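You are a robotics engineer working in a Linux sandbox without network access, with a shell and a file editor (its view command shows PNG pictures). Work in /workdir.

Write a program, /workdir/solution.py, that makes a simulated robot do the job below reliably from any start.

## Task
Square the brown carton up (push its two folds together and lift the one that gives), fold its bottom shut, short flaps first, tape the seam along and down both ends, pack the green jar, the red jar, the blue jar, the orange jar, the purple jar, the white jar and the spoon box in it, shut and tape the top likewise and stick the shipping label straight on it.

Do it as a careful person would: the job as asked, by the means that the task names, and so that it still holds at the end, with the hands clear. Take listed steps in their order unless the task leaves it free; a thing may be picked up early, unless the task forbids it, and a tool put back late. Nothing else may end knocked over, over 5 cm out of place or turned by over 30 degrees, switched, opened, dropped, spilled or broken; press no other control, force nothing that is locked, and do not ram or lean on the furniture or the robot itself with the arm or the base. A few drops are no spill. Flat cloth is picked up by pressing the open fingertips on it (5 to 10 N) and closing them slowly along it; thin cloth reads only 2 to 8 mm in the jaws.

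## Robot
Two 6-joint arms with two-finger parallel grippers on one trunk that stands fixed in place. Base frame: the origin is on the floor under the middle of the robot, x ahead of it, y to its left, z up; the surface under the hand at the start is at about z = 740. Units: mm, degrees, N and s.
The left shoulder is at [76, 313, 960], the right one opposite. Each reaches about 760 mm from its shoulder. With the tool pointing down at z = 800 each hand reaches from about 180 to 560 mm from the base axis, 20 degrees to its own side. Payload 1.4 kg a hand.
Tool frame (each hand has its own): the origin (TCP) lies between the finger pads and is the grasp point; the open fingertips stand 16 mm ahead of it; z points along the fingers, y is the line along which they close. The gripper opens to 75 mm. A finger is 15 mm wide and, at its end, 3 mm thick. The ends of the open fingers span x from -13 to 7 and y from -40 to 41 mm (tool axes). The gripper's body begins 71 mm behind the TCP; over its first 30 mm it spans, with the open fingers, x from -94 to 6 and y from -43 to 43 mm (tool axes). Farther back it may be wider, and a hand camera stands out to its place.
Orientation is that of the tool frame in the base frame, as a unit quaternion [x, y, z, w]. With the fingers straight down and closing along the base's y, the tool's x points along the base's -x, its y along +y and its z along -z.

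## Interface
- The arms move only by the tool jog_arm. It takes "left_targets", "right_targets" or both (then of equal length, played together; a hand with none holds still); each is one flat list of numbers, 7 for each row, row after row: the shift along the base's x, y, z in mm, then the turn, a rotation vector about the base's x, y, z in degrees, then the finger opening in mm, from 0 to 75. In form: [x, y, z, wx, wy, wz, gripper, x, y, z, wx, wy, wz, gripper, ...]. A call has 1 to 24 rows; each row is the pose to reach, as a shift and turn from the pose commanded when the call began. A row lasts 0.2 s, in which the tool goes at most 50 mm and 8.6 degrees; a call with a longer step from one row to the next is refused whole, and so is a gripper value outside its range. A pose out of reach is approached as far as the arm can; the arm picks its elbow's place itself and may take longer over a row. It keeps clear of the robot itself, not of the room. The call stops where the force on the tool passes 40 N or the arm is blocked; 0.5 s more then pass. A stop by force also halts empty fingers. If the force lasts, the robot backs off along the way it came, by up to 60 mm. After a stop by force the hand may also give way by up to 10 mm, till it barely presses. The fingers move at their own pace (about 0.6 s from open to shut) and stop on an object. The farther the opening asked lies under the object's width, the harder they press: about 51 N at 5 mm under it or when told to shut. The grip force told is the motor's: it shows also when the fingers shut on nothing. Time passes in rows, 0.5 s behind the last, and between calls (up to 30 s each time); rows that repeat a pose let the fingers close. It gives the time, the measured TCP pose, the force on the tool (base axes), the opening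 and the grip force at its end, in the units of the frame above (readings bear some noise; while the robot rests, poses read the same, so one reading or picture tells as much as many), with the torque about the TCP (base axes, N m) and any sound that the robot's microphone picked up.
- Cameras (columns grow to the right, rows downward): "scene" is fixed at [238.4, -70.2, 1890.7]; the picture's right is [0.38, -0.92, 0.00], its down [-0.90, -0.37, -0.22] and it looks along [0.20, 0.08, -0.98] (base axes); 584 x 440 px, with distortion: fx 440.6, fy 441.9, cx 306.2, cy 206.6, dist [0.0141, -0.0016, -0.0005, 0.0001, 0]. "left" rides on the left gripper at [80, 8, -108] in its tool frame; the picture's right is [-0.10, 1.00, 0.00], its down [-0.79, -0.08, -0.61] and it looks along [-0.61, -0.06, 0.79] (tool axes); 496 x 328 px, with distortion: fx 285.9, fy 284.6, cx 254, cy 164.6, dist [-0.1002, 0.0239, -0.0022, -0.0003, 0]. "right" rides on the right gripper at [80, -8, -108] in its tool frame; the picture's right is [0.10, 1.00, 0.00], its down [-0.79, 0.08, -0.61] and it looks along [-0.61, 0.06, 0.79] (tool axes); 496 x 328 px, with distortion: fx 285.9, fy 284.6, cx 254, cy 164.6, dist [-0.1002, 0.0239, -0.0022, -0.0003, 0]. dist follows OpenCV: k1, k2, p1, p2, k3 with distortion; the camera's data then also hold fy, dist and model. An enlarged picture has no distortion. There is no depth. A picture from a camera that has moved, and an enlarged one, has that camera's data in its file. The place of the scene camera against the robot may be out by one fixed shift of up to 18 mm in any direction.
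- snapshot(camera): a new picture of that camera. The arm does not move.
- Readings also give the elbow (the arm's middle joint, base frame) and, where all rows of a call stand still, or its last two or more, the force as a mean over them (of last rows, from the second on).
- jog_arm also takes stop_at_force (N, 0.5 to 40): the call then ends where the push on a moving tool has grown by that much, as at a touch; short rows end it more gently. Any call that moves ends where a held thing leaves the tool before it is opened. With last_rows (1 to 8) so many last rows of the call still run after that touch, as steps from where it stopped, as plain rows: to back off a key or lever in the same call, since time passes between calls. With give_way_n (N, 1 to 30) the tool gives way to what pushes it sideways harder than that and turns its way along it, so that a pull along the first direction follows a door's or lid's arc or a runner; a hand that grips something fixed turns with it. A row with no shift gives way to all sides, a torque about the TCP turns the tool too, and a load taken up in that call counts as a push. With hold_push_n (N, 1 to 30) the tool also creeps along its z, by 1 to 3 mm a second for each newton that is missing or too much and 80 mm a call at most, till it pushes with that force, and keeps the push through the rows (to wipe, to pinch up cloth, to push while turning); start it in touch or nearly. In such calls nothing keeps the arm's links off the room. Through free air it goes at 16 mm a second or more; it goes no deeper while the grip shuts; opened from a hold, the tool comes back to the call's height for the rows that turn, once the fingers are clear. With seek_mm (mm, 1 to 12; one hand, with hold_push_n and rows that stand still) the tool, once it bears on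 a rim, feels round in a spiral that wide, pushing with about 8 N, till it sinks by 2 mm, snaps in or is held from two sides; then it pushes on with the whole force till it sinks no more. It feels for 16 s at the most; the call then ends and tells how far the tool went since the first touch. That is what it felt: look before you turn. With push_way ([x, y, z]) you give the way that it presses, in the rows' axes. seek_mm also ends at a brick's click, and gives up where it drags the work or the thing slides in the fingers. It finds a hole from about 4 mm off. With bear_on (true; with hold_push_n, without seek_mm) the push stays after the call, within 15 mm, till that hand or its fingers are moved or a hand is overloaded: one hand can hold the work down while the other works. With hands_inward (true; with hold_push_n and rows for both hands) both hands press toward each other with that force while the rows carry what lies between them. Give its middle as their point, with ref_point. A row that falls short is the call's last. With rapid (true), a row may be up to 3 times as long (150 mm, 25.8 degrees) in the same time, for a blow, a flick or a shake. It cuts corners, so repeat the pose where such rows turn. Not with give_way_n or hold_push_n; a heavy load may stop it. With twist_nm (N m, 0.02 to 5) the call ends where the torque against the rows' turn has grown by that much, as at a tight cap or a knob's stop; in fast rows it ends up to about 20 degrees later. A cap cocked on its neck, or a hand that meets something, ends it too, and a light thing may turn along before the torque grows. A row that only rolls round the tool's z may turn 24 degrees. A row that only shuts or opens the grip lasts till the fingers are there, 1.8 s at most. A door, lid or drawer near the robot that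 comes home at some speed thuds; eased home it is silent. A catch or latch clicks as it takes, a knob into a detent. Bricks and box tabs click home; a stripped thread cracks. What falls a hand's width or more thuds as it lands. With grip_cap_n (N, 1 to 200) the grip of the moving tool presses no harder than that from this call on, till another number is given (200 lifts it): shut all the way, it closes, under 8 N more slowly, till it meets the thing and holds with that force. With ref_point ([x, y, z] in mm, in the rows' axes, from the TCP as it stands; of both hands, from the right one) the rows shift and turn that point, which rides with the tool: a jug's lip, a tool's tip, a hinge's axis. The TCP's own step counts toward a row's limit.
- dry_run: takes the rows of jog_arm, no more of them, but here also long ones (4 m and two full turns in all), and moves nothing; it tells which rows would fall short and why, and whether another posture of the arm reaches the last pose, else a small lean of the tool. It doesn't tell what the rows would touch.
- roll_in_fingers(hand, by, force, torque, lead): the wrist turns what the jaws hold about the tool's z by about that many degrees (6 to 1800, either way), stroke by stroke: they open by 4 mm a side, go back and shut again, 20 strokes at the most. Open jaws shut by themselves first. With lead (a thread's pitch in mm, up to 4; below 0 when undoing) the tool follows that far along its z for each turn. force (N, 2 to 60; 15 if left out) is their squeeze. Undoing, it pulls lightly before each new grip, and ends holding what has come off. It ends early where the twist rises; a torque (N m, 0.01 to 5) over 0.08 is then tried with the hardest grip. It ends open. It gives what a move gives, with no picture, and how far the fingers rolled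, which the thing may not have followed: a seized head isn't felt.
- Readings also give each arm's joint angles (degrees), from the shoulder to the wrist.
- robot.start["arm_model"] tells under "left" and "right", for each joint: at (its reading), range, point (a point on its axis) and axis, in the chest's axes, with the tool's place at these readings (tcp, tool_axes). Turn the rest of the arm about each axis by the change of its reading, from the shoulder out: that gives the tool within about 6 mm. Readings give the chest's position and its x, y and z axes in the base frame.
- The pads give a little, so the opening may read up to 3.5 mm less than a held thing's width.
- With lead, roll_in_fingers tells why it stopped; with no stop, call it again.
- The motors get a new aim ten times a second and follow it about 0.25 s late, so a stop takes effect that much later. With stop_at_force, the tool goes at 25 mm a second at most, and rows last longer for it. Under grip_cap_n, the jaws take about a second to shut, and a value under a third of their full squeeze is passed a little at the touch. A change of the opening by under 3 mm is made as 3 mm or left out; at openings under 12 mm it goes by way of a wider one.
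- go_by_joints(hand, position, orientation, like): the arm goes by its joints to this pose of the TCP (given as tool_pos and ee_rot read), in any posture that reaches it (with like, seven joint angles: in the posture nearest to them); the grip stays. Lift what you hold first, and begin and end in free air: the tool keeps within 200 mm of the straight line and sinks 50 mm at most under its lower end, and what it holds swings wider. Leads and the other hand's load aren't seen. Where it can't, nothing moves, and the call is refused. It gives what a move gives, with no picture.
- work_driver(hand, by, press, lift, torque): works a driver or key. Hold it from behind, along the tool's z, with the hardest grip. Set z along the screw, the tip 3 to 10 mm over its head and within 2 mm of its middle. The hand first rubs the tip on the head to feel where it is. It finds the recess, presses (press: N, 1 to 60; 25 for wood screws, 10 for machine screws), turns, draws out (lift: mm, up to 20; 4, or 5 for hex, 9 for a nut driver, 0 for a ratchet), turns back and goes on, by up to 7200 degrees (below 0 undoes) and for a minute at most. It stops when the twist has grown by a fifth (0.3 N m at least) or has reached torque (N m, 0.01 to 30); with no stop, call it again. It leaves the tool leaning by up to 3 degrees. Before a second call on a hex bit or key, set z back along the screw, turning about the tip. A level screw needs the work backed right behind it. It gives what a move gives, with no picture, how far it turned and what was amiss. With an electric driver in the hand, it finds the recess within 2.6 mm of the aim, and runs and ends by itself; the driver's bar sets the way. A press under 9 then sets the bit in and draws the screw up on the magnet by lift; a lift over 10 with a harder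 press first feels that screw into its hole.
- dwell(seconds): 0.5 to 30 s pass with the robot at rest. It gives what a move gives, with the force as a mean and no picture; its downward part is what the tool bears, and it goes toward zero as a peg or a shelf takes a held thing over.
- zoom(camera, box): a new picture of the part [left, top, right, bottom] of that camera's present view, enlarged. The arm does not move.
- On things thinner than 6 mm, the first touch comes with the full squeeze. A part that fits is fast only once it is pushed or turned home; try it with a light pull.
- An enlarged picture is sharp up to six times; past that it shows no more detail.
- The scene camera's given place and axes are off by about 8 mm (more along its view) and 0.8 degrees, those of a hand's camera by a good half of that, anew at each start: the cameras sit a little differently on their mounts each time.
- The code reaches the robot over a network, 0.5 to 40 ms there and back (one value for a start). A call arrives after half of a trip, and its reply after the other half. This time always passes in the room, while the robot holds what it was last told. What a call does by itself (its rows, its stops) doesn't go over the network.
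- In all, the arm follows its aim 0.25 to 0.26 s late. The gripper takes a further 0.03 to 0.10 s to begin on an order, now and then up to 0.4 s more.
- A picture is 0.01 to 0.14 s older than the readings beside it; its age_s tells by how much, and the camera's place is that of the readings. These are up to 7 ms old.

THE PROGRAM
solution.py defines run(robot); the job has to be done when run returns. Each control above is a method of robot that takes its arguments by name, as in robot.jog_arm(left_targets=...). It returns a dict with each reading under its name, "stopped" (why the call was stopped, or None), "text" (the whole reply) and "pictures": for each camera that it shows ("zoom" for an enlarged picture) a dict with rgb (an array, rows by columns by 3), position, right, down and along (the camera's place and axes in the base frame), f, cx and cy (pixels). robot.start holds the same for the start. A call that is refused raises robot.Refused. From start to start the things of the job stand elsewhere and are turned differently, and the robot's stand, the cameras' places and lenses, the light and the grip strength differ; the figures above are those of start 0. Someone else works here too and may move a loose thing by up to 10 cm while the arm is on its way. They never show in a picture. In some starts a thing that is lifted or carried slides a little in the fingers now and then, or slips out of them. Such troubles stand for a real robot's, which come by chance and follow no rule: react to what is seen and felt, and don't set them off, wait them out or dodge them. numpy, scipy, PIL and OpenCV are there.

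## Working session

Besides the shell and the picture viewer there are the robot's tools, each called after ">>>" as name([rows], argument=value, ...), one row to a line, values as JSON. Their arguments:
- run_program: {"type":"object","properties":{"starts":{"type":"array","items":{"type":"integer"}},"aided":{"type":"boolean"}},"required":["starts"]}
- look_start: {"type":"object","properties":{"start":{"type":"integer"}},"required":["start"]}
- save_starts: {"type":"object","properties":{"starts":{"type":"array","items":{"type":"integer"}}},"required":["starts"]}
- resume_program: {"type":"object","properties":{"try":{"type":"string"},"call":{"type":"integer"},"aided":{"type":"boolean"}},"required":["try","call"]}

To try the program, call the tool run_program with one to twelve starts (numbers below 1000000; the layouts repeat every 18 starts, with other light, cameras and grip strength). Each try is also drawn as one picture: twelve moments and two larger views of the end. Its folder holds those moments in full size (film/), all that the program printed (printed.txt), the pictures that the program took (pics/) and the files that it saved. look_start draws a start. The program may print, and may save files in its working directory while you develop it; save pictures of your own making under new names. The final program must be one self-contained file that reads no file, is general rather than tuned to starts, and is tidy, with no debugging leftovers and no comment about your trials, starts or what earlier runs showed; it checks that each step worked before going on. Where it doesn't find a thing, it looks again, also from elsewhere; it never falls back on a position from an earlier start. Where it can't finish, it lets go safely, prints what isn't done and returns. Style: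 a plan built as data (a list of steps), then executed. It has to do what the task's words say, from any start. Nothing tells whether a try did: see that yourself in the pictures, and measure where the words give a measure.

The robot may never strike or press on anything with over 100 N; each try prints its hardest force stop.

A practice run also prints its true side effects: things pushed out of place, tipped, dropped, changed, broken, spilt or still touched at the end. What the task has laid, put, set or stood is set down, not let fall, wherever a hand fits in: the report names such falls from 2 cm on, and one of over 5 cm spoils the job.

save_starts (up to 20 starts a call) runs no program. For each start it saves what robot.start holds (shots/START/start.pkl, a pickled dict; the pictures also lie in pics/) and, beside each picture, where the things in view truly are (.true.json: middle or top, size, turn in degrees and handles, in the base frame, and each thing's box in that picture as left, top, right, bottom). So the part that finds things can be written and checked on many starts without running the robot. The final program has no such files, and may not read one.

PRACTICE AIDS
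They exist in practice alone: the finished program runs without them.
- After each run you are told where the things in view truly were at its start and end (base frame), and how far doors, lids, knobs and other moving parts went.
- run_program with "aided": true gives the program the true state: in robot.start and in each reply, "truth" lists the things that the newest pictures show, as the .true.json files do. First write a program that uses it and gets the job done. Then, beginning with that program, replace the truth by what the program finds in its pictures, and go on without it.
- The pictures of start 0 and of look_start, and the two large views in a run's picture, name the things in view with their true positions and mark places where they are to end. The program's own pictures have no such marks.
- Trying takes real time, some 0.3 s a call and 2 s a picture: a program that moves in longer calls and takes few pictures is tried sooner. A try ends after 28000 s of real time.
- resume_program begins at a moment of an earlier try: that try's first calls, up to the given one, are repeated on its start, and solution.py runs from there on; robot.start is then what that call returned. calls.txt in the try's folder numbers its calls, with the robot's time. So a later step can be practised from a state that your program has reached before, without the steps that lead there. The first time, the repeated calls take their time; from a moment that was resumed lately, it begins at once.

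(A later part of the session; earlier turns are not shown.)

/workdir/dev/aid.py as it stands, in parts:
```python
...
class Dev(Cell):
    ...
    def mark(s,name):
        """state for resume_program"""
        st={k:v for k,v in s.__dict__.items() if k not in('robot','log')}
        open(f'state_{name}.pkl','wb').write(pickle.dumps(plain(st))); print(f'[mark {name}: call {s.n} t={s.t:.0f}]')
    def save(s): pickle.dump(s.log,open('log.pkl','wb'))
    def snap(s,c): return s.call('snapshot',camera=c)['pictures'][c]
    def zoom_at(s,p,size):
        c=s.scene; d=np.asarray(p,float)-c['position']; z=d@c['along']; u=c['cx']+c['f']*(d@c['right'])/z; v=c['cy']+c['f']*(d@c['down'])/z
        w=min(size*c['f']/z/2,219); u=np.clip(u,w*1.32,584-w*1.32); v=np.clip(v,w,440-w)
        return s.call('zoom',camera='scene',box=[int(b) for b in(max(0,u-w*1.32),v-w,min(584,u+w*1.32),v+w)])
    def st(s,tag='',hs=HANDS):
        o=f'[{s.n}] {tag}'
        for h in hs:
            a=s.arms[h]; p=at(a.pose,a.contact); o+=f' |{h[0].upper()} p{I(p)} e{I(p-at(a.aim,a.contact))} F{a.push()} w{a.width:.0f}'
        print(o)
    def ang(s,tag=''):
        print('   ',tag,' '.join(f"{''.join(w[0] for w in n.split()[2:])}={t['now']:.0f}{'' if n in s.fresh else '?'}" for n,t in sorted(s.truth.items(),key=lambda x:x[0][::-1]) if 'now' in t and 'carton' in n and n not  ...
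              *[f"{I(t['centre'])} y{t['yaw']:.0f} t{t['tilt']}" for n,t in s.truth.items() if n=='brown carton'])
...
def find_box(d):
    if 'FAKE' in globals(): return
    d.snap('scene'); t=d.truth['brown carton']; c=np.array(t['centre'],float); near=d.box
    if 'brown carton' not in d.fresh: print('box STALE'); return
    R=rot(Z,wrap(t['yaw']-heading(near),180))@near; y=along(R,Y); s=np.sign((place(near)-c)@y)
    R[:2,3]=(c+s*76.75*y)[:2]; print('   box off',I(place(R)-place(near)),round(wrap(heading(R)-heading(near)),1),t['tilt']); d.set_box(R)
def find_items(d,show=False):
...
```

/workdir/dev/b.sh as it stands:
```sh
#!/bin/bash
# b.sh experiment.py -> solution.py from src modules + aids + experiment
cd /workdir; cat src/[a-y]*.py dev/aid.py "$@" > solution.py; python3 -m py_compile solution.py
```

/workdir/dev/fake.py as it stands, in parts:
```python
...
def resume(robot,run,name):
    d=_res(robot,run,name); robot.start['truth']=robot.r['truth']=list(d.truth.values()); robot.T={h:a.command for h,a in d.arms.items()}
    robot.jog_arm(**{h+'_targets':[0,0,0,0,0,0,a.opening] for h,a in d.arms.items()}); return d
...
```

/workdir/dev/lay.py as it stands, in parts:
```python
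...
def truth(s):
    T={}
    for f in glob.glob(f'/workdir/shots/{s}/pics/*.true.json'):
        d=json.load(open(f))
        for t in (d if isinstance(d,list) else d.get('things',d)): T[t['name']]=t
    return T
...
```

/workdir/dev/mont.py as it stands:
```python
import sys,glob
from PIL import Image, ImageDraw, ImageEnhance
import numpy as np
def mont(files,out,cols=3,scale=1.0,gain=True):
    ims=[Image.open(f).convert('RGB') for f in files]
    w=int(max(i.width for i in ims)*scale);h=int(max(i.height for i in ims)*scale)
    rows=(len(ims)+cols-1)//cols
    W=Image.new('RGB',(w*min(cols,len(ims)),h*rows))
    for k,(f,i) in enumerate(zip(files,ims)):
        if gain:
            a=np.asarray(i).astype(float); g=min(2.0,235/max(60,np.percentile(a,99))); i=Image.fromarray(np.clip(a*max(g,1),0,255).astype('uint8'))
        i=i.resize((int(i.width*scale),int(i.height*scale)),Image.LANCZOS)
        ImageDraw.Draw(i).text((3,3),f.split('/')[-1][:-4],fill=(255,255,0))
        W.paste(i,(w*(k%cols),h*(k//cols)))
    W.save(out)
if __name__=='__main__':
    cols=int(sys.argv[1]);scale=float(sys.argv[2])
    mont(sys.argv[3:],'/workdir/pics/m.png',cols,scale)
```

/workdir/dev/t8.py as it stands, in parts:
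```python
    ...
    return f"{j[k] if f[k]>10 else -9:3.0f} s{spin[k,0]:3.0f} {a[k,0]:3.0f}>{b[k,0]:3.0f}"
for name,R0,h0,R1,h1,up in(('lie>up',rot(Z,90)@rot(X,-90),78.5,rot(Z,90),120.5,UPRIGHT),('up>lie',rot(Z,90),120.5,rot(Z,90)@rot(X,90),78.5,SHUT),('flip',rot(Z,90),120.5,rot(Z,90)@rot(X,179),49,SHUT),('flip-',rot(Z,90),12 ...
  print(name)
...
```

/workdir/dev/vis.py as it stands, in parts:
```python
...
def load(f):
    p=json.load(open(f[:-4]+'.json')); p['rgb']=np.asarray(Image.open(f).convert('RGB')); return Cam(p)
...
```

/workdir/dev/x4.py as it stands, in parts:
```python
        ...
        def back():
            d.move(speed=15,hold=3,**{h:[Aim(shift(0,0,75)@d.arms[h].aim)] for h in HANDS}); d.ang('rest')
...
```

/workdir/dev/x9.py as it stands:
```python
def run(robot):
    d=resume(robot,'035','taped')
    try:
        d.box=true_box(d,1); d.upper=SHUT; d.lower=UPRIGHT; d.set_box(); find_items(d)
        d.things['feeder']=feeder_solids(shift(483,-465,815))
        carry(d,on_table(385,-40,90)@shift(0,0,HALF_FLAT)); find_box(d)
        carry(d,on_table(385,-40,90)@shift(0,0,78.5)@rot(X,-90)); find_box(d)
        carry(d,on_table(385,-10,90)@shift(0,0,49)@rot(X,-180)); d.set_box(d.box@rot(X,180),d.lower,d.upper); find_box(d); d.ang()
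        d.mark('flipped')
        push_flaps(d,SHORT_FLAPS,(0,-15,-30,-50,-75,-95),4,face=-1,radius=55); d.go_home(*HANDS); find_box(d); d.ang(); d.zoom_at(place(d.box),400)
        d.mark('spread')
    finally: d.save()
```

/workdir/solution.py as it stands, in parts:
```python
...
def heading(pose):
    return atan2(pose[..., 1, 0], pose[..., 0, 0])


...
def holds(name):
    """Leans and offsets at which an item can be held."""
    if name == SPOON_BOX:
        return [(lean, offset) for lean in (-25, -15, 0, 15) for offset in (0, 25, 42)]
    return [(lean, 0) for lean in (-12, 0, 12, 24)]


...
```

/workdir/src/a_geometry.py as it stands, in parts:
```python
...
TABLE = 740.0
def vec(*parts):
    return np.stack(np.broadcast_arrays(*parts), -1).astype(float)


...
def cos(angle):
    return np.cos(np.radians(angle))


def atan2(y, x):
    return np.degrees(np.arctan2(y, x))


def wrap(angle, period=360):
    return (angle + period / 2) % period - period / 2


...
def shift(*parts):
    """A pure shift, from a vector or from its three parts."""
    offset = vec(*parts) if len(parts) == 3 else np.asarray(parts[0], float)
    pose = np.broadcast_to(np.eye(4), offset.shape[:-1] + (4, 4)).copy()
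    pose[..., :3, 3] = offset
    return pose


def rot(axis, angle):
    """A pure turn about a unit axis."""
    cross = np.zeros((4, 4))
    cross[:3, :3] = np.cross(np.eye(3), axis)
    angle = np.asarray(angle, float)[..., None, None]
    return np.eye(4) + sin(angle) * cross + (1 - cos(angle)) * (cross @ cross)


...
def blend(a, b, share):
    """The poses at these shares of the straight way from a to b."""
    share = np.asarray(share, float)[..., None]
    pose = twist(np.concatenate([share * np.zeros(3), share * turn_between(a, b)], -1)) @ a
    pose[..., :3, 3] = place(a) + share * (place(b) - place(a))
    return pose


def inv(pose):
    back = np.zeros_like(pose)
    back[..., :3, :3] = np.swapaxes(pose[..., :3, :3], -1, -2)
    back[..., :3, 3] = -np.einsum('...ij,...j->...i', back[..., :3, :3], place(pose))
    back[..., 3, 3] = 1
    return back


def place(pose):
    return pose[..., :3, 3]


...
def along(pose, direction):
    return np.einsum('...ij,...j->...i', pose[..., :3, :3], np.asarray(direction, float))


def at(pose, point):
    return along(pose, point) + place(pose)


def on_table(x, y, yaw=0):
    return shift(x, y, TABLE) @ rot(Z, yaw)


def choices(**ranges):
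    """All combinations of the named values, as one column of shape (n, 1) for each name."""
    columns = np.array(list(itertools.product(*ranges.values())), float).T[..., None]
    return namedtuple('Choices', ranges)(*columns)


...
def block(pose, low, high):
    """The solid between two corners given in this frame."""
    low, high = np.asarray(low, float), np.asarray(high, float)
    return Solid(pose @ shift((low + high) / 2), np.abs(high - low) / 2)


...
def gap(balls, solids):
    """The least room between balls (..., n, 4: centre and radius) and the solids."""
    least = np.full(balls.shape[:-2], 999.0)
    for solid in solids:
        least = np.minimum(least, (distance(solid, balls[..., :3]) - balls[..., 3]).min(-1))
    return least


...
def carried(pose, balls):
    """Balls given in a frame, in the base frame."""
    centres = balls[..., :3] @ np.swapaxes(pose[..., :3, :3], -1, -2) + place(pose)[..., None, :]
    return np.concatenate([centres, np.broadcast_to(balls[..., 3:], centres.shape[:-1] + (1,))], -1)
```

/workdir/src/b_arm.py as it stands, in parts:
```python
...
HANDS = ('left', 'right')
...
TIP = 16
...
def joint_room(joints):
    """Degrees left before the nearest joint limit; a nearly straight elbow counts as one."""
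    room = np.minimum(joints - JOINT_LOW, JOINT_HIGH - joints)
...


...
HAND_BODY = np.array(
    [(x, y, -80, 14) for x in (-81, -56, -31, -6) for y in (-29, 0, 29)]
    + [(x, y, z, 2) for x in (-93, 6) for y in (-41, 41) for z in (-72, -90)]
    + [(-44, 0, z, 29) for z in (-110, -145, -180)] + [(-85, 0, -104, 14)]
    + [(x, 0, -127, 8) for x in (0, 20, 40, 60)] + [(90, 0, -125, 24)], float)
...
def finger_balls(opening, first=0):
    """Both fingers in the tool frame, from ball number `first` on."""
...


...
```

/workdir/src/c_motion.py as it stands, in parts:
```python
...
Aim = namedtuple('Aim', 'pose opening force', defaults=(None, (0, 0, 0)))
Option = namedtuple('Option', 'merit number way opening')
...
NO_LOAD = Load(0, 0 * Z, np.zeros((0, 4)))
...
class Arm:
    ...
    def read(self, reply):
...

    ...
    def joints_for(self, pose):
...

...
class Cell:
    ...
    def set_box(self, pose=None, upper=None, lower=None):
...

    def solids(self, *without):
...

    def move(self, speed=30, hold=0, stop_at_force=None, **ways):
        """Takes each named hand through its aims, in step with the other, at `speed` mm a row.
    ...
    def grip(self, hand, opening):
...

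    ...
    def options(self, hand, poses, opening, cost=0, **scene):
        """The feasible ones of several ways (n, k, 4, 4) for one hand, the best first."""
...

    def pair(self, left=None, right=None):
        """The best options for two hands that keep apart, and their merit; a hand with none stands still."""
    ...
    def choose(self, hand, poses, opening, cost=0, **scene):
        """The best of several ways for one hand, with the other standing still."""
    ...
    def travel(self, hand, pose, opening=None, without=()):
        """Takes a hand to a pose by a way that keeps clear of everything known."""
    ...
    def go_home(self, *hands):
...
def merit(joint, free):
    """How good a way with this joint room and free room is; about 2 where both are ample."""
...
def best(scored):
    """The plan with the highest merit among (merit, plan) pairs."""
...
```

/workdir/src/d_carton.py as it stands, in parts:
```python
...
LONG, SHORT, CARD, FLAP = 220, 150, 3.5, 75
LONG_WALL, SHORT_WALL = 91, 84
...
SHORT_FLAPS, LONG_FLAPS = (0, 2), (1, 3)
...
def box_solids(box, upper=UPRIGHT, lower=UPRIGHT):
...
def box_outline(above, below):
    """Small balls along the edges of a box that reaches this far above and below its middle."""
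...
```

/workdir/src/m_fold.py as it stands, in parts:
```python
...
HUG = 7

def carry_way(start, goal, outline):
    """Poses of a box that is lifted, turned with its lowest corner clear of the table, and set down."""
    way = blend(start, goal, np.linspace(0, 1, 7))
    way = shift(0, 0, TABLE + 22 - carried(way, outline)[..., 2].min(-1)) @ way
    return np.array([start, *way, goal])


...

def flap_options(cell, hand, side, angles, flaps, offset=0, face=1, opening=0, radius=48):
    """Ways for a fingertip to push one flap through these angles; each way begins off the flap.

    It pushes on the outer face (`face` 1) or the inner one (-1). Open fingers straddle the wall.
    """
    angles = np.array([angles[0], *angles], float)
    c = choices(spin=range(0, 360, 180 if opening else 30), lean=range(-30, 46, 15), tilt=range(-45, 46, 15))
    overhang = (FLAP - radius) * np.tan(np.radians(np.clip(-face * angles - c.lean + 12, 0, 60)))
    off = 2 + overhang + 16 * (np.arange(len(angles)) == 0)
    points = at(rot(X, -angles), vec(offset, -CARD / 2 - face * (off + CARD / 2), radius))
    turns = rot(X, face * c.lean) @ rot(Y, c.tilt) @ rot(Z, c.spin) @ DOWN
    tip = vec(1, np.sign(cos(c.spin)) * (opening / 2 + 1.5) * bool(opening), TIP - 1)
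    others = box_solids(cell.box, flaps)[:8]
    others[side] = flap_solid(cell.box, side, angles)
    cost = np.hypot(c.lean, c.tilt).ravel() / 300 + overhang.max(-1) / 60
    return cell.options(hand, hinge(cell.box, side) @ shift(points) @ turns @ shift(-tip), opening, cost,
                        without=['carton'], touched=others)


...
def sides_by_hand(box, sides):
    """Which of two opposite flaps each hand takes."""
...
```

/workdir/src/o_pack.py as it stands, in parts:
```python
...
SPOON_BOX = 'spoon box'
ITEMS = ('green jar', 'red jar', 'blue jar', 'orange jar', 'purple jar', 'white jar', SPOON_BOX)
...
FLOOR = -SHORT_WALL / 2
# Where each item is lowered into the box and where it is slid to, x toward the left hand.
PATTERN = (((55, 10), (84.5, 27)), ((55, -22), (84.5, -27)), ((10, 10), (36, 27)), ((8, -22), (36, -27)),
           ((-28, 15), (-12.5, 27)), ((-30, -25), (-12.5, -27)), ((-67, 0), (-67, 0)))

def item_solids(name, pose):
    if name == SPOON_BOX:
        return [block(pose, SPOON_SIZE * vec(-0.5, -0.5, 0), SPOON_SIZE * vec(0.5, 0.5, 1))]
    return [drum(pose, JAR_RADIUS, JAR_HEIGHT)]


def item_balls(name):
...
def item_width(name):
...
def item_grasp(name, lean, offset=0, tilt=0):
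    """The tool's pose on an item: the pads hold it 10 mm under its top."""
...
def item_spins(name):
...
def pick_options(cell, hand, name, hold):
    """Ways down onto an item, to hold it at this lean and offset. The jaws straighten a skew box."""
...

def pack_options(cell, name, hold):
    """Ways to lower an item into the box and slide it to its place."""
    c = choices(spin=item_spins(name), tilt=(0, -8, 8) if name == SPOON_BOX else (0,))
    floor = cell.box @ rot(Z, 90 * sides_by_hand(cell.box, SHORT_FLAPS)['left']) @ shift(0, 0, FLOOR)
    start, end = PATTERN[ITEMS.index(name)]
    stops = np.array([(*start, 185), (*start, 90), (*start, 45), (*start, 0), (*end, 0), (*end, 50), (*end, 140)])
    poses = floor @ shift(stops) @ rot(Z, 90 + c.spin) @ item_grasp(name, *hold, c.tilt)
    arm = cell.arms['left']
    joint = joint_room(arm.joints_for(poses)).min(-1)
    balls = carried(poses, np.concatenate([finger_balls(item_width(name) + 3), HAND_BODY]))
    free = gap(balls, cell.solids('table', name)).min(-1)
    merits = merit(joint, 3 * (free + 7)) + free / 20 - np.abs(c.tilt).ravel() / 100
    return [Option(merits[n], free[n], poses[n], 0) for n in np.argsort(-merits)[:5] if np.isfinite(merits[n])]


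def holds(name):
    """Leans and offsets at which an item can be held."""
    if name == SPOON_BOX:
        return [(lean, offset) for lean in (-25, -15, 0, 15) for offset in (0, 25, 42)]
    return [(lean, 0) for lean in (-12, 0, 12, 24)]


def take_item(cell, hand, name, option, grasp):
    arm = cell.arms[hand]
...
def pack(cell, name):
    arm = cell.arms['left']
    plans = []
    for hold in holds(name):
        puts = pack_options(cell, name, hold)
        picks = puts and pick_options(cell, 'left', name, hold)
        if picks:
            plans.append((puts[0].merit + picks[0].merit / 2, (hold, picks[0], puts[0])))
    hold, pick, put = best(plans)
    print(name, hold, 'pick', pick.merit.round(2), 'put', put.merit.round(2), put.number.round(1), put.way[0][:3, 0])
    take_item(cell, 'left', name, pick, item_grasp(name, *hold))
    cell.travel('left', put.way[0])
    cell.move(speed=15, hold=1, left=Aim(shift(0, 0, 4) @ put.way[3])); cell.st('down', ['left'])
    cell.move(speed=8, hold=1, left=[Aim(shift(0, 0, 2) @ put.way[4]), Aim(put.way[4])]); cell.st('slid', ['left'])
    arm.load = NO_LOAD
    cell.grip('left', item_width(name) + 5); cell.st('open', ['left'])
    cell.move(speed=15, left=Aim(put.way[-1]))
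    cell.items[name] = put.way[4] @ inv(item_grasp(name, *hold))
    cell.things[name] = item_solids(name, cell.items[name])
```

```bash
cd /workdir; python3 - <<'EOF'
p='/workdir/src/m_fold.py'; s=open(p).read()
i=s.index('def carry_way'); j=s.index('def flap_options')
s=s[:i]+'''def carry_way(cell, start, goal):
    """The poses of a carried box, and of the frame in which the hands pinch it.

    A box that is tipped over is set on its edge and pivots the last part between the fingertips.
    """
    above, below = (LONG_WALL / 2 + max(CARD, FLAP * cos(flaps[1])) for flaps in (cell.upper, cell.lower))
    outline = box_outline(above, below)
    tipping = wrap(atan2(*goal[2, 1:3]) - atan2(*start[2, 1:3]))
    pinch = shift(0, 0, (above - below) / 7 if abs(tipping) > 45 else 25 * start[2, 2])
    balance = atan2((goal @ pinch)[2, 3] - TABLE, (start @ pinch)[2, 3] - TABLE)
    pivots = tipping / 90 * (68 - balance) * np.linspace(1, 0, 4)
    landing = goal @ rot(X, -pivots)
    edge = outline[carried(landing[0], outline)[:, 2].argmin(), :3]
    landing = shift(at(goal, edge) - at(landing, edge)) @ landing
    flight = blend(start, landing[0], np.linspace(0, 1, 5))
    flight = shift(0, 0, TABLE + 18 - carried(flight, outline)[..., 2].min(-1)) @ flight
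    boxes = np.array([start, *flight, *landing])
    return boxes, boxes @ pinch @ rot(X, np.r_[np.zeros(6), pivots - pivots[0]])


def hug_end(hand, way):
    """Which end wall of the box is this hand's: +1 or -1 along its x."""
    return 1 if (along(way[3], X) @ Y > 0) == (hand == 'left') else -1


def hug_options(cell, hand, boxes, pinches):
    """Ways for the edge of a hand's shut fingertips to press on its end wall all along a carry."""
    end = hug_end(hand, boxes)
    c = choices(spin=range(0, 360, 10), tilt=(-56, -46, -32, 32, 46, 56))
    grasp = (shift(end * (LONG / 2 + CARD), 0, 0) @ rot(Y, -90 * end) @ rot(Z, c.spin) @ rot(X, c.tilt)
             @ shift(-1, -3 * np.sign(c.tilt), -TIP))
    off = shift(18 * end, 0, 0)
    poses = np.array([pinches[0] @ off, *pinches, pinches[-1] @ off]) @ grasp
    return cell.options(hand, poses, 0, without=['carton'],
                        touched=box_solids(np.array([boxes[0], *boxes, boxes[-1]]), cell.upper, cell.lower))


def plan_carry(cell, start, goal):
    """The merit of a carry, and the box's way with the best pair of grips."""
    boxes, pinches = carry_way(cell, start, goal)
    score, grips = cell.pair(*(hug_options(cell, hand, boxes, pinches) for hand in HANDS))
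    return score, (boxes, grips)


def carry(cell, goal, squeeze=HUG):
    """Takes the box between the fingertips of both hands to another pose on the table."""
    way, grips = best([plan_carry(cell, cell.box, goal)])
    print([(grips[h].merit.round(2), grips[h].way[0][:3, 2], grips[h].way[-1][:3, 2]) for h in HANDS])
    for hand in HANDS:
        cell.travel(hand, grips[hand].way[0], 0)
    aims = {hand: [Aim(pose, 0, -squeeze * hug_end(hand, way) * along(box, X))
                   for pose, box in zip(grips[hand].way[1:], way)] for hand in HANDS}
    cell.move(speed=12, **{hand: [Aim(aims[hand][0].pose), aims[hand][0]] for hand in HANDS})
    for part in (slice(1, 3), slice(3, 6), slice(6, None)):
        cell.move(speed=18, hold=1, **{hand: aims[hand][part] for hand in HANDS})
        cell.st('carried'); cell.snap('scene'); cell.ang()
    cell.move(speed=15, **{hand: [Aim(pose) for pose in grips[hand].way[-2:]] for hand in HANDS})
    cell.set_box(goal)


'''+s[j:]
open(p,'w').write(s)
p='/workdir/dev/x9.py'; s=open(p).read()
s=s.replace('rot(X,-90)','rot(X,90)').replace('rot(X,-180)','rot(X,180)')
open(p,'w').write(s)
EOF
dev/b.sh dev/x9.py; python3 dev/fake.py 6 2>&1 | grep -v "lw=\|carried" | cut -c1-200
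```

```text
[(np.float64(2.19), array([ 0.5, -0.5, -0.7]), array([-0. , -0.7, -0.7])), (np.float64(2.18), array([-0. ,  0.8, -0.6]), array([ 0.5,  0.6, -0.6]))]
[(np.float64(2.18), array([ 0.5, -0.7, -0.6]), array([-0.2, -0.7, -0.7])), (np.float64(2.18), array([ 0.5,  0.7, -0.6]), array([-0.2,  0.7, -0.7]))]
[(np.float64(2.0), array([ 0.5, -0.6, -0.6]), array([-0.3, -0.6, -0.8])), (np.float64(2.13), array([ 0.5,  0.6, -0.6]), array([-0.3,  0.6, -0.8]))]
[mark flipped: call 238 t=43]
[242] pushed |L p[382 154 825] e[-4 -1 -2] F[-0. -0.  0.] w0 |R p[375 -177 821] e[-11 -3 -7] F[ 0.  0. -0.] w0
[mark spread: call 246 t=64]
```

>>> resume_program(try="035_start6", call=207, aided=true)

```text
start 6: the program ran to its end; ended at 425 s after 43 calls; force stops 0; side effects: none; picture: runs/040_start6/film.png
truly, at the start (base frame, mm): brown carton middle [373.0, 5.0, 742.0], turned -90.0 degrees; green jar middle [244.0, 161.0, 768.0], turned 162.0 degrees; brown carton inside top [333.0, 5.0, 818.0], turned -90.0 degrees; red jar middle [242.0, 236.0, 768.0], turned 97.0 degrees; blue jar middle [449.0, 180.0, 768.0], turned 134.0 degrees; orange jar middle [317.0, 239.0, 768.0], turned -89.0 degrees; purple jar middle [575.0, 93.0, 768.0], turned -171.0 degrees; white jar middle [446.0, 279.0, 768.0], turned -28.0 degrees; spoon box middle [600.0, 204.0, 756.0], turned 100.0 degrees; shipping label middle [483.0, -465.0, 815.0], turned -90.0 degrees; brown carton front bottom flap middle [289.0, 5.0, 742.0], turned to 0.0 degrees (shut 90.0, open 0.0); brown carton left bottom flap middle [293.0, 40.0, 748.0], turned to 0.0 degrees (shut 90.0, open 0.0); brown carton back bottom flap middle [289.0, -145.0, 751.0], turned to 0.0 degrees (shut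 90.0, open 0.0); brown carton left wall middle [373.0, 40.0, 748.0], turned to 2.0 degrees (shut 90.0, open 0.0); brown carton back wall middle [373.0, -145.0, 751.0], turned to 178.0 degrees (shut 90.0, open 0.0); brown carton right bottom flap middle [293.0, -180.0, 744.0], turned to -0.0 degrees (shut 90.0, open 0.0)
truly, at the end (base frame, mm): brown carton middle [464.0, -9.0, 787.0], turned -90.0 degrees; green jar middle [244.0, 161.0, 768.0], turned 162.0 degrees; brown carton inside top [388.0, -8.0, 748.0], turned -90.0 degrees; red jar middle [242.0, 236.0, 768.0], turned 97.0 degrees; blue jar middle [449.0, 180.0, 768.0], turned 134.0 degrees; orange jar middle [317.0, 239.0, 768.0], turned -89.0 degrees; purple jar middle [575.0, 93.0, 768.0], turned -171.0 degrees; white jar middle [446.0, 279.0, 768.0], turned -28.0 degrees; spoon box middle [600.0, 204.0, 756.0], turned 100.0 degrees; shipping label middle [483.0, -465.0, 815.0], turned -90.0 degrees; brown carton right top flap middle [387.0, -150.0, 853.0], turned to -50.5 degrees (shut 90.0, open 0.0); red tape gun middle [375.0, -319.0, 769.0], turned 42.0 degrees; brown carton left top flap middle [388.0, 132.0, 854.0], turned to -49.9 degrees (shut 90.0, open 0.0); red baby shorts middle [434.0, 470.0, 768.0], its own corners (two of the hem, then the upper outer ends) [[416.0, 415.0, 745.0], [380.0, 486.0, 745.0], [438.0, 509.0, 745.0], [470.0, 514.0, 746.0]], the middle of its top edge [425.0, 547.0, 773.0], 33% lying open; laundry basket middle [438.0, 475.0, 772.0], turned -90.0 degrees; label feeder middle [509.0, -465.0, 777.0], turned -90.0 degrees
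truly, parts that move: brown carton front bottom flap turns from 90 (shut) to 0 (open) degrees: 0 at the start, 0 to 90.3 on the way, 90.3 at the end; brown carton left bottom flap turns from 90 (shut) to 0 (open) degrees: 0 at the start, 0 to 91.1 on the way, 89.9 at the end; brown carton back bottom flap turns from 90 (shut) to 0 (open) degrees: 0 at the start, 0 to 90.4 on the way, 90.2 at the end; brown carton left wall turns from 90 (shut) to 0 (open) degrees: 2 at the start, 2 to 89.6 on the way, 89.6 at the end; brown carton back wall turns from 90 (shut) to 0 (open) degrees: 178 at the start, 90.4 to 178 on the way, 90.4 at the end; brown carton right bottom flap turns from 90 (shut) to 0 (open) degrees: -0 at the start, -0 to 91 on the way, 90 at the end; brown carton right wall turns from 90 (shut) to 0 (open) degrees: 89.6 at the start, 89.6 to 89.6 on the way, 89.6 at the end; brown carton left top flap turns from 90 (shut) to 0 (open) degrees: -0 at the start, -94.6 to -0 on the way, -49.9 at the end
8, -0.6]), array([ 0.5,  0.6, -0.6]))]
[212] carried |L p[317 30 903] e[3 -1 2] F[ 3.3 -4.3  0.7] w0 |R p[442 -157 903] e[-4 2 -0] F[-3.5  3.8  1.3] w0
     lw=90? rw=90 bbf=90 lbf=91? rbf=90 fbf=90 [316 -107 878] y-56 t90
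[214] carried |L p[387 74 903] e[1 -2 2] F[-0.2 -4.7  1.1] w0 |R p[386 -152 905] e[-1 4 2] F[ 1.3  6.5 -0.8] w0
     lw=90? rw=90 bbf=90 lbf=91? rbf=90 fbf=90 [309 -39 880] y-90 t90
[216] carried |L p[388 73 886] e[2 -3 2] F[-0.3 -6.3 -0.3] w0 |R p[384 -153 887] e[-2 3 2] F[ 3.9 10.1 -4.6] w0
     lw=90? rw=90 bbf=90 lbf=91? rbf=90 fbf=90 [308 -39 863] y-90 t90
   box off [-0 1 0] 0.0 90
[(np.float64(2.18), array([ 0.5, -0.7, -0.6]), array([-0.2, -0.7, -0.7])), (np.float64(2.18), array([ 0.5,  0.7, -0.6]), array([-0.2,  0.7, -0.7]))]
[223] carried |L p[370 74 885] e[1 -3 2] F[-0.3 -5.2  0.4] w0 |R p[367 -153 884] e[-1 2 1] F[0.1 5.5 0.9] w0
     lw=90? rw=90 bbf=90? lbf=91? rbf=90 fbf=90 [295 -38 914] y-90 t105
[225] carried |L p[319 74 882] e[3 -2 1] F[-0.8 -7.3 -0.7] w0 |R p[317 -154 881] e[1 2 0] F[0.1 5.4 0.7] w0
     lw=90? rw=90 bbf=90 lbf=91? rbf=90 fbf=90 [283 -39 952] y-90 t147
[227] carried |L p[377 73 818] e[2 -3 2] F[-0.4 -6.4 -0.3] w0 |R p[376 -154 818] e[1 2 2] F[-0.1  7.2 -1.1] w0
     lw=90? rw=90 bbf=90? lbf=91? rbf=90? fbf=90 [385 -40 896] y-90 t179
   box off [1 0 0] 0.0 180
[(np.float64(2.0), array([ 0.5, -0.6, -0.6]), array([-0.3, -0.6, -0.8])), (np.float64(2.13), array([ 0.5,  0.6, -0.6]), array([-0.3,  0.6, -0.8]))]
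[234] carried |L p[371 80 850] e[2 -4 2] F[-0.7 -4.9  1.4] w0 |R p[367 -146 849] e[-1 2 1] F[ 0.2  6.4 -0.4] w0
     lw=90 rw=90 bbf=90? lbf=90 rbf=90? fbf=90? [396 -33 921] y-91 t166
[236] carried |L p[347 103 848] e[3 -3 1] F[-0.6 -6.4 -0.3] w0 |R p[345 -124 849] e[1 2 1] F[0.1 5.9 0.6] w0
     lw=90 rw=90 bbf=90? lbf=90 rbf=90? fbf=90 [414 -10 881] y-90 t123
[238] carried |L p[388 103 799] e[2 -3 2] F[-0.2 -5.9  0.1] w0 |R p[387 -123 799] e[1 3 2] F[-0.4  6.7 -0.7] w0
     lw=90 rw=90 bbf=90 lbf=90 rbf=90? fbf=90? [463 -9 793] y-90 t92
   box off [2 0 0] 0.0 90
     lw=90 rw=90 bbf=90 lbf=90 rbf=90? fbf=90? [464 -10 787] y-90 t90
[mark flipped: call 241 t=397]
[245] pushed |L p[390 151 827] e[1 -3 -1] F[ 0.4  0.4 -3.7] w0 |R p[387 -171 828] e[-2 3 -0] F[ 1.2 -0.1 -5.6] w0
     lw=90 rw=90 bbf=90? lbf=90 rbf=90? fbf=90? ltf=-95 rtf=-96 [463 -10 787] y-91 t90
   box off [0 1 0] 0.0 90
     lw=90? rw=90? bbf=90? lbf=90? rbf=90? fbf=90? ltf=-50 rtf=-50 [464 -9 787] y-90 t90
[mark spread: call 250 t=425]
```

```bash
cd /workdir; cat > dev/x10.py <<'EOF'
def run(robot):
    d=resume(robot,'040','spread')
    try:
        d.things['basket']=[block(on_table(438,475),(-140,-105,0),(140,105,65))]
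        for k,n in enumerate(ITEMS):
            if k==4 and 'FAKE' in globals(): d.items[n]=on_table(450,180); d.things[n]=item_solids(n,d.items[n])
            if k==6 and 'FAKE' in globals(): d.items[n]=on_table(400,230,90); d.things[n]=item_solids(n,d.items[n])
            if k in(4,6) and 'FAKE' not in globals():
                goal=on_table(450,200) if k==4 else on_table(400,240,90); hs=[(l,0) for l in(0,15,30,45)]
                m,hold,pick=max(((o[0].merit-h[0]/100,h,o[0]) for h in hs if (o:=pick_options(d,'left',n,h))),key=lambda e:e[0]); print('relocate',hold,m,pick.way[0][:3,2])
                g=item_grasp(n,*hold); take_item(d,'left',n,pick,g); c=choices(spin=item_spins(n)); put=d.choose('left',shift(0,0,vec(70,25))@goal@rot(Z,c.spin)@g,60).way
                d.travel('left',put[0]); d.move(speed=12,hold=1,left=Aim(shift(0,0,-25)@put[1])); d.arms['left'].load=NO_LOAD; d.grip('left',70); d.move(left=Aim(put[0])); d.go_home('left'); find_items(d); print(d.truth[n])
            t0=time.time(); pack(d,n); d.go_home('left'); find_box(d); find_items(d,True); d.zoom_at(place(d.box),300)
            d.mark(f'p{k}')
    finally: d.save()
EOF
dev/b.sh dev/x10.py; time python3 dev/fake.py 6 2>&1 | grep -v "^\[" | cut -c1-200
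```

```text
green jar (12, 0) pick 2.02 put 2.02 -1.5 [ 0.   1.  -0.2]

red jar (12, 0) pick 1.86 put 1.66 -1.5 [ 0.   1.  -0.2]

Traceback (most recent call last):
  File "/workdir/dev/fake.py", line 27, in <module>
    S.run(Fake(int(sys.argv[1]) if len(sys.argv)>1 else 6))
    ~~~~~^^^^^^^^^^^^^^^^^^^^^^^^^^^^^^^^^^^^^^^^^^^^^^^^^^
  File "/workdir/solution.py", line 1208, in run
    t0=time.time(); pack(d,n); d.go_home('left'); find_box(d); find_items(d,True); d.zoom_at(place(d.box),300)
                    ~~~~^^^^^
  File "/workdir/solution.py", line 1070, in pack
    hold, pick, put = best(plans)
                      ~~~~^^^^^^^
  File "/workdir/solution.py", line 591, in best
    raise Trouble('there is no room for the hands')
solution.Trouble: there is no room for the hands
real	0m1.769s
user	0m1.833s
sys	0m0.118s
```

```bash
cd /workdir; python3 - <<'EOF'
p='/workdir/src/o_pack.py'; s=open(p).read()
s=s.replace("stops = np.array([(*start, 185), (*start, 90), (*start, 45), (*start, 0), (*end, 0), (*end, 50), (*end, 140)])","""stops = np.array([(70, 0, 175), (start[0], start[1] / 2, 100), (*start, 55), (*start, 0), (*end, 0), (*end, 30),
                      (end[0], 0, 90), (70, 0, 150)])""")
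s=s.replace("left=Aim(shift(0, 0, 4) @ put.way[3]))","left=[*map(Aim, put.way[1:3]), Aim(shift(0, 0, 4) @ put.way[3])])").replace("left=Aim(put.way[-1]))","left=map(Aim, put.way[5:]))")
open(p,'w').write(s)
EOF
dev/b.sh dev/x10.py; time python3 dev/fake.py 6 2>&1 | grep -v "^\[\|^$" | cut -c1-200
```

```text
green jar (12, 0) pick 2.02 put 2.03 -1.5 [ 0.   1.  -0.2]
red jar (12, 0) pick 1.86 put 2.03 -1.5 [ 0.   1.  -0.2]
blue jar (0, 0) pick 1.66 put 1.25 -1.5 [0. 1. 0.]
orange jar (12, 0) pick 2.2 put 2.03 -1.5 [ 0.   1.  -0.2]
purple jar (-12, 0) pick 2.17 put 1.37 -3.7 [-0.5 -0.8  0.2]
white jar (24, 0) pick 2.23 put 2.06 -1.5 [ 0.   0.9 -0.4]
spoon box (0, 25) pick 2.05 put 1.36 -1.5 [-1.  0. -0.]
real	0m7.025s
user	0m6.958s
sys	0m0.264s
```

>>> resume_program(try="040_start6", call=250, aided=true)

```text
start 6: the program crashed; ended at 480 s after 27 calls; force stops 0; side effects: none; picture: runs/041_start6/film.png
truly, at the start (base frame, mm): brown carton middle [373.0, 5.0, 742.0], turned -90.0 degrees; green jar middle [244.0, 161.0, 768.0], turned 162.0 degrees; brown carton inside top [333.0, 5.0, 818.0], turned -90.0 degrees; red jar middle [242.0, 236.0, 768.0], turned 97.0 degrees; blue jar middle [449.0, 180.0, 768.0], turned 134.0 degrees; orange jar middle [317.0, 239.0, 768.0], turned -89.0 degrees; purple jar middle [575.0, 93.0, 768.0], turned -171.0 degrees; white jar middle [446.0, 279.0, 768.0], turned -28.0 degrees; spoon box middle [600.0, 204.0, 756.0], turned 100.0 degrees; shipping label middle [483.0, -465.0, 815.0], turned -90.0 degrees; brown carton front bottom flap middle [289.0, 5.0, 742.0], turned to 0.0 degrees (shut 90.0, open 0.0); brown carton left bottom flap middle [293.0, 40.0, 748.0], turned to 0.0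 degrees (shut 90.0, open 0.0); brown carton back bottom flap middle [289.0, -145.0, 751.0], turned to 0.0 degrees (shut 90.0, open 0.0); brown carton left wall middle [373.0, 40.0, 748.0], turned to 2.0 degrees (shut 90.0, open 0.0); brown carton back wall middle [373.0, -145.0, 751.0], turned to 178.0 degrees (shut 90.0, open 0.0); brown carton right bottom flap middle [293.0, -180.0, 744.0], turned to -0.0 degrees (shut 90.0, open 0.0)
truly, at the end (base frame, mm): brown carton middle [460.0, 1.0, 787.0], turned -92.0 degrees; green jar middle [353.0, 90.0, 775.0], turned -177.0 degrees; brown carton inside top [383.0, 3.0, 748.0], turned -92.0 degrees; red jar middle [411.0, 65.0, 775.0], turned -60.0 degrees; blue jar middle [449.0, 180.0, 768.0], turned 134.0 degrees; orange jar middle [317.0, 239.0, 768.0], turned -89.0 degrees; purple jar middle [575.0, 93.0, 768.0], turned -171.0 degrees; white jar middle [446.0, 279.0, 768.0], turned -28.0 degrees; spoon box middle [600.0, 204.0, 756.0], turned 100.0 degrees; shipping label middle [483.0, -465.0, 815.0], turned -90.0 degrees; brown carton left top flap middle [387.0, 144.0, 854.0], turned to -49.7 degrees (shut 90.0, open 0.0); red tape gun middle [375.0, -319.0, 769.0], turned 42.0 degrees; brown carton right top flap middle [379.0, -138.0, 854.0], turned to -50.3 degrees (shut 90.0, open 0.0); red baby shorts middle [434.0, 470.0, 768.0], its own corners (two of the hem, then the upper outer ends) [[416.0, 415.0, 745.0], [380.0, 486.0, 745.0], [438.0, 509.0, 745.0], [470.0, 514.0, 746.0]], the middle of its top edge [425.0, 547.0, 773.0], 33% lying open; laundry basket middle [438.0, 475.0, 772.0], turned -90.0 degrees; label feeder middle [509.0, -465.0, 777.0], turned -90.0 degrees
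truly, parts that move: brown carton front bottom flap turns from 90 (shut) to 0 (open) degrees: 0 at the start, 0 to 90.3 on the way, 90.2 at the end; brown carton left bottom flap turns from 90 (shut) to 0 (open) degrees: 0 at the start, 0 to 89.9 on the way, 89.9 at the end; brown carton back bottom flap turns from 90 (shut) to 0 (open) degrees: 0 at the start, 0 to 90.4 on the way, 90.1 at the end; brown carton left wall turns from 90 (shut) to 0 (open) degrees: 2 at the start, 2 to 89.6 on the way, 89.6 at the end; brown carton back wall turns from 90 (shut) to 0 (open) degrees: 178 at the start, 90.4 to 178 on the way, 90.4 at the end; brown carton right bottom flap turns from 90 (shut) to 0 (open) degrees: -0 at the start, -0 to 91 on the way, 89.9 at the end; brown carton right wall turns from 90 (shut) to 0 (open) degrees: 89.6 at the start, 89.6 to 89.6 on the way, 89.6 at the end; brown carton left top flap turns from 90 (shut) to 0 (open) degrees: -0 at the start, -94.6 to -0 on the way, -49.7 at the end
green jar (12, 0) pick 2.02 put 2.03 -1.5 [ 0.   1.  -0.2]
[253] gripped |L p[245 160 779] e[2 0 1] F[ 0.4 -0.3 -5.7] w45 |R p[347 -351 1028] e[0 -0 -1] F[-0.2  0.1  1. ] w0
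[256] down |L p[379 44 791] e[2 -1 1] F[ 0.3 -0.  -2.5] w45
[257] slid |L p[362 74 786] e[2 -0 1] F[ 0.1 -0.  -1. ] w45
[258] open |L p[362 74 786] e[1 -0 0] F[ 0.   0.1 -0.3] w54
   box off [-6 0 0] 0.0 90
   green jar [83 23 -14] 0 [747.0, 803.0]
[mark p0: call 263 t=453]
red jar (24, 0) pick 1.82 put 1.3 -4.8 [ 0.   0.9 -0.4]
[266] gripped |L p[244 238 780] e[1 -1 1] F[ 0.7  0.8 -4.6] w46 |R p[347 -351 1028] e[0 -0 -0] F[-0. -0. -0.] w0
[270] down |L p[404 43 791] e[1 -0 1] F[ 0.3 -1.1 -2.8] w46
[271] slid |L p[412 66 788] e[3 -6 3] F[ 0.5  0.4 -3. ] w46
[272] open |L p[410 70 786] e[2 -2 0] F[ 0.1  0.4 -0.4] w53
   box off [2 13 0] -2.0 90
   green jar [85 33 -14] 0 [747.0, 803.0]   red jar [62 -26 -14] 0 [747.0, 803.0]
[mark p1: call 277 t=480]
Traceback (most recent call last):
  File "solution.py", line 1209, in run
    t0=time.time(); pack(d,n); d.go_home('left'); find_box(d); find_items(d,True); d.zoom_at(place(d.box),300)
                    ~~~~^^^^^
  File "solution.py", line 1071, in pack
    hold, pick, put = best(plans)
                      ~~~~^^^^^^^
  File "solution.py", line 591, in best
    raise Trouble('there is no room for the hands')
<run_path>.Trouble: there is no room for the hands
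```

```bash
cd /workdir; ls runs/041_start6/pics runs/041_start6/film; python3 dev/mont.py 2 0.9 $(ls runs/041_start6/pics/*zoom.png | tail -2) $(ls runs/041_start6/film/* | tail -3 | head -2)
```

```text
runs/041_start6/film:
00_347s.png
01_367s.png
02_389s.png
03_413s.png
04_440s.png
05_453s.png
06_453s.png
07_453s.png
08_477s.png
09_480s.png
10_480s.png
11_480s.png

runs/041_start6/pics:
301_zoom.json
301_zoom.png
313_scene.json
313_scene.png
314_scene.json
314_scene.png
315_zoom.json
315_zoom.png
328_scene.json
328_scene.png
329_scene.json
329_scene.png
330_zoom.json
330_zoom.png
```

View /workdir/pics/m.png

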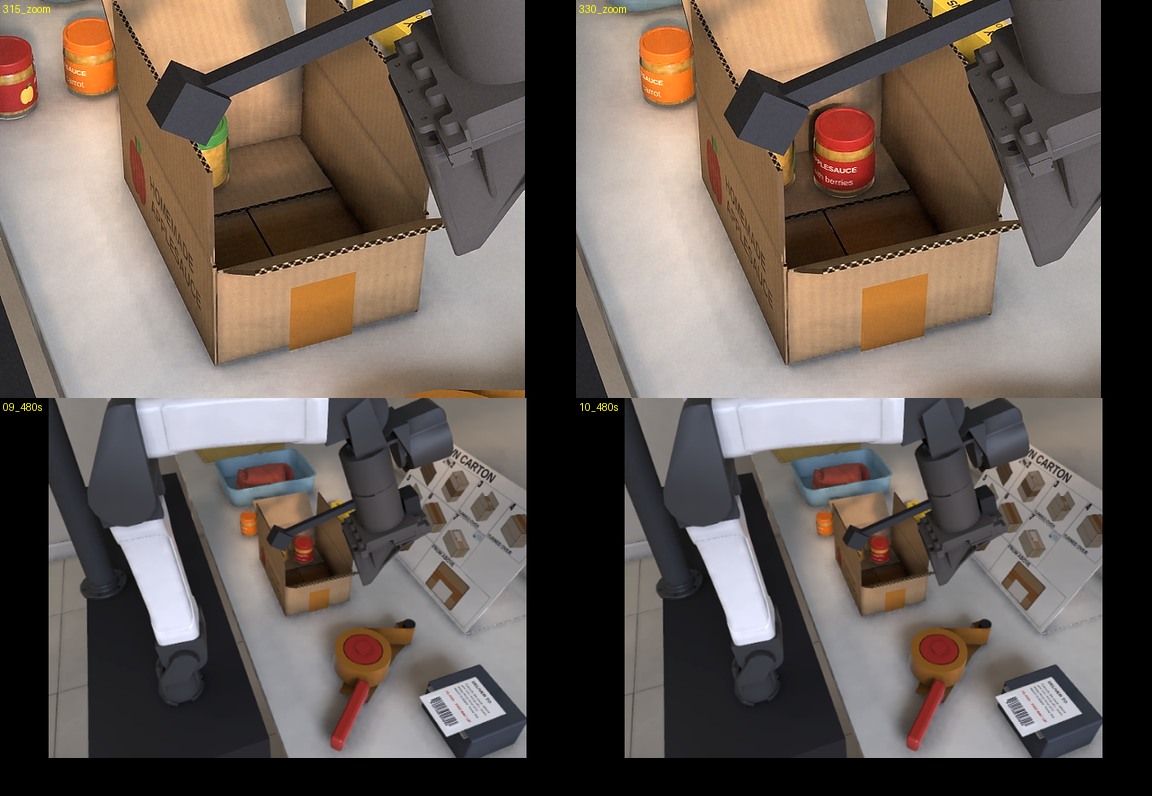

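```bash
cd /workdir; python3 - <<'EOF'
p='/workdir/src/o_pack.py'; s=open(p).read()
i=s.index('PATTERN ='); j=s.index('def item_solids')
s=s[:i]+'''PATTERN = (((60, 10), (85, 27)), ((45, -20), (85, -27)), ((10, 15), (37.5, 27)), ((-3, -20), (37.5, -27)),
           ((-36, 15), (-10.5, 27)), ((-50, -20), (-10.5, -27)), ((-80, 0), (-67, 0)))


'''+s[j:]
i=s.index('def pack_options'); j=s.index('def holds')
s=s[:i]+'''def pack_options(cell, name, hold):
    """Ways to lower an item into the box and slide it to its place, nudging its neighbours along."""
    c = choices(spin=item_spins(name), tilt=(0, -8, 8) if name == SPOON_BOX else (0,), back=(0, -8, 12))
    floor = cell.box @ rot(Z, 90 * sides_by_hand(cell.box, SHORT_FLAPS)['left']) @ shift(0, 0, FLOOR)
    start, end = PATTERN[ITEMS.index(name)]
    stops = np.array([(60, 0, 175), (start[0], start[1] / 2, 100), (*start, 42), (*end, 5), (*end, 0),
                      (*end, 30), (end[0], 0, 90), (60, 0, 150)])
    stops = stops - c.back[..., None] * np.isin(range(8), (1, 2))[:, None] * X
    grasp = item_grasp(name, *hold, c.tilt)
    poses = floor @ shift(stops) @ rot(Z, 90 + c.spin) @ grasp
    arm, packed = cell.arms['left'], ITEMS[:ITEMS.index(name)]
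    inside = [solid for other in packed for solid in cell.things[other]]
    around = cell.solids('table', name, *packed)
    fingers, own = carried(poses, finger_balls(item_width(name))), carried(poses @ inv(grasp), item_balls(name))
    free = np.min([gap(carried(poses, HAND_BODY), around + inside).min(-1), gap(fingers, around).min(-1) + 5,
                   gap(fingers[:, 2], inside) + 3, gap(own[:, 2], around + inside)], 0)
    nudge = np.maximum(0, -gap(fingers[:, 4], inside))
    merits = merit(joint_room(arm.joints_for(poses)).min(-1), 2 * free) - nudge / 20
    merits = merits - np.ravel(np.abs(c.tilt) + np.abs(c.back)) / 100
    return [Option(merits[n], free[n], poses[n], 0) for n in np.argsort(-merits)[:5] if np.isfinite(merits[n])]


'''+s[j:]
s=s.replace("""    cell.move(speed=15, hold=1, left=[*map(Aim, put.way[1:3]), Aim(shift(0, 0, 4) @ put.way[3])]); cell.st('down', ['left'])
    cell.move(speed=8, hold=1, left=[Aim(shift(0, 0, 2) @ put.way[4]), Aim(put.way[4])]); cell.st('slid', ['left'])
""","""    cell.move(speed=18, hold=1, left=map(Aim, put.way[1:3])); cell.st('down', ['left'])
    cell.move(speed=8, hold=1, left=map(Aim, put.way[3:5])); cell.st('slid', ['left'])
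""").replace("for lean in (-12, 0, 12, 24)]","for lean in (-16, -8, 0, 8, 16, 24)]")
open(p,'w').write(s)
p='/workdir/dev/x10.py'; s=open(p).read()
s=s.replace("d.go_home('left'); find_box(d); find_items(d,True); d.zoom_at(place(d.box),300)","d.go_home('left'); find_box(d); find_items(d,True); d.mark(f'p{k}')").replace("            d.mark(f'p{k}')\n","        d.zoom_at(place(d.box),300)\n").replace("        d.things['basket']","        d.travel('right',shift(-60,-100,-60)@d.arms['right'].aim)\n        d.things['basket']")
open(p,'w').write(s)
EOF
dev/b.sh dev/x10.py; time python3 dev/fake.py 6 2>&1 | grep -v "^\[\|^$" | cut -c1-200
```

```text
green jar (16, 0) pick 1.98 put 1.76 5.0 [ 0.   1.  -0.3]
red jar (24, 0) pick 1.82 put 1.78 5.0 [ 0.   0.9 -0.4]
Traceback (most recent call last):
  File "/workdir/dev/fake.py", line 27, in <module>
    S.run(Fake(int(sys.argv[1]) if len(sys.argv)>1 else 6))
    ~~~~~^^^^^^^^^^^^^^^^^^^^^^^^^^^^^^^^^^^^^^^^^^^^^^^^^^
  File "/workdir/solution.py", line 1216, in run
    t0=time.time(); pack(d,n); d.go_home('left'); find_box(d); find_items(d,True); d.mark(f'p{k}')
                    ~~~~^^^^^
  File "/workdir/solution.py", line 1077, in pack
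    hold, pick, put = best(plans)
                      ~~~~^^^^^^^
  File "/workdir/solution.py", line 591, in best
    raise Trouble('there is no room for the hands')
solution.Trouble: there is no room for the hands
real	0m3.458s
user	0m3.323s
sys	0m0.233s
```

```bash
cd /workdir; cat > dev/t21.py <<'EOF'
import sys,pickle,time; sys.path.insert(0,'/workdir')
import solution as S
from solution import *
class R: start=pickle.load(open('/workdir/shots/6/start.pkl','rb'))
d=resume(R,'040','spread')
for bx,by in((388,-9),(360,10),(385,50)):
  d.set_box(on_table(bx,by,90)@shift(0,0,49))
  for k,n in enumerate(ITEMS):
    d.things={q:v for q,v in d.things.items() if q not in ITEMS[k:]}
    o=[(h,pack_options(d,n,h)) for h in holds(n)]
    print(n[:4],' '.join(f"{h[0]}/{h[1]}:{p[0].merit:.1f}({p[0].number:.0f},{heading(p[0].way[4]@rot(Z,180)):.0f})" for h,p in o if p))
    d.things[n]=item_solids(n,d.box@shift(*PATTERN[k][1],FLOOR)@rot(Z,90))
EOF
python3 dev/t21.py
```

```text
gree 8/0:1.6(5,-90) 16/0:1.8(5,-90) 24/0:1.8(5,-90)
red  -8/0:1.0(6,-120) 0/0:1.3(7,-120) 8/0:1.6(5,-90) 16/0:1.8(5,-90) 24/0:1.8(5,-90)
blue 8/0:1.6(5,-90) 16/0:0.9(1,-0)
oran -8/0:1.0(6,-120) 0/0:0.9(5,-105) 8/0:1.6(5,-90)
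purp -8/0:0.8(1,60) 8/0:1.6(5,-90) 16/0:1.8(5,-90) 24/0:1.7(5,-90)
whit 8/0:1.4(5,-90) 16/0:1.8(5,-90) 24/0:1.7(5,-90)
spoo 
gree 0/0:1.3(5,-90) 8/0:1.7(5,-90) 16/0:1.8(5,-90) 24/0:1.8(5,-90)
red  -8/0:1.4(6,-120) 0/0:1.7(7,-120) 8/0:1.7(5,-90) 16/0:1.8(5,-90) 24/0:1.8(5,-90)
blue 0/0:1.3(5,-90) 8/0:1.7(5,-90) 16/0:1.0(1,-0)
oran -8/0:1.4(6,-120) 0/0:1.4(5,-105) 8/0:1.7(5,-90)
purp -8/0:1.1(1,60) 0/0:1.3(5,-90) 8/0:1.7(5,-90) 16/0:1.8(5,-90) 24/0:1.8(5,-90)
whit -8/0:1.4(6,-120) 0/0:1.4(5,-105) 8/0:1.7(5,-90) 16/0:1.8(5,-90) 24/0:1.8(5,-90)
spoo 
gree 0/0:1.4(5,-90) 8/0:1.7(5,-90) 16/0:1.8(5,-90) 24/0:1.8(5,-90)
red  -8/0:1.6(6,-120) 0/0:1.8(7,-120) 8/0:1.7(5,-90) 16/0:1.8(5,-90) 24/0:1.8(5,-90)
blue 0/0:1.4(5,-90) 8/0:1.7(5,-90) 16/0:1.0(1,-0)
oran -8/0:1.6(6,-120) 0/0:1.4(5,-105) 8/0:1.7(5,-90)
purp -16/0:1.7(10,75) -8/0:1.5(8,75) 0/0:1.4(5,-90) 8/0:1.7(5,-90) 16/0:1.8(5,-90) 24/0:1.7(5,-90)
whit -8/0:1.6(6,-120) 0/0:1.4(5,-105) 8/0:1.7(5,-90) 16/0:1.8(5,-90) 24/0:1.7(5,-90)
spoo 
```

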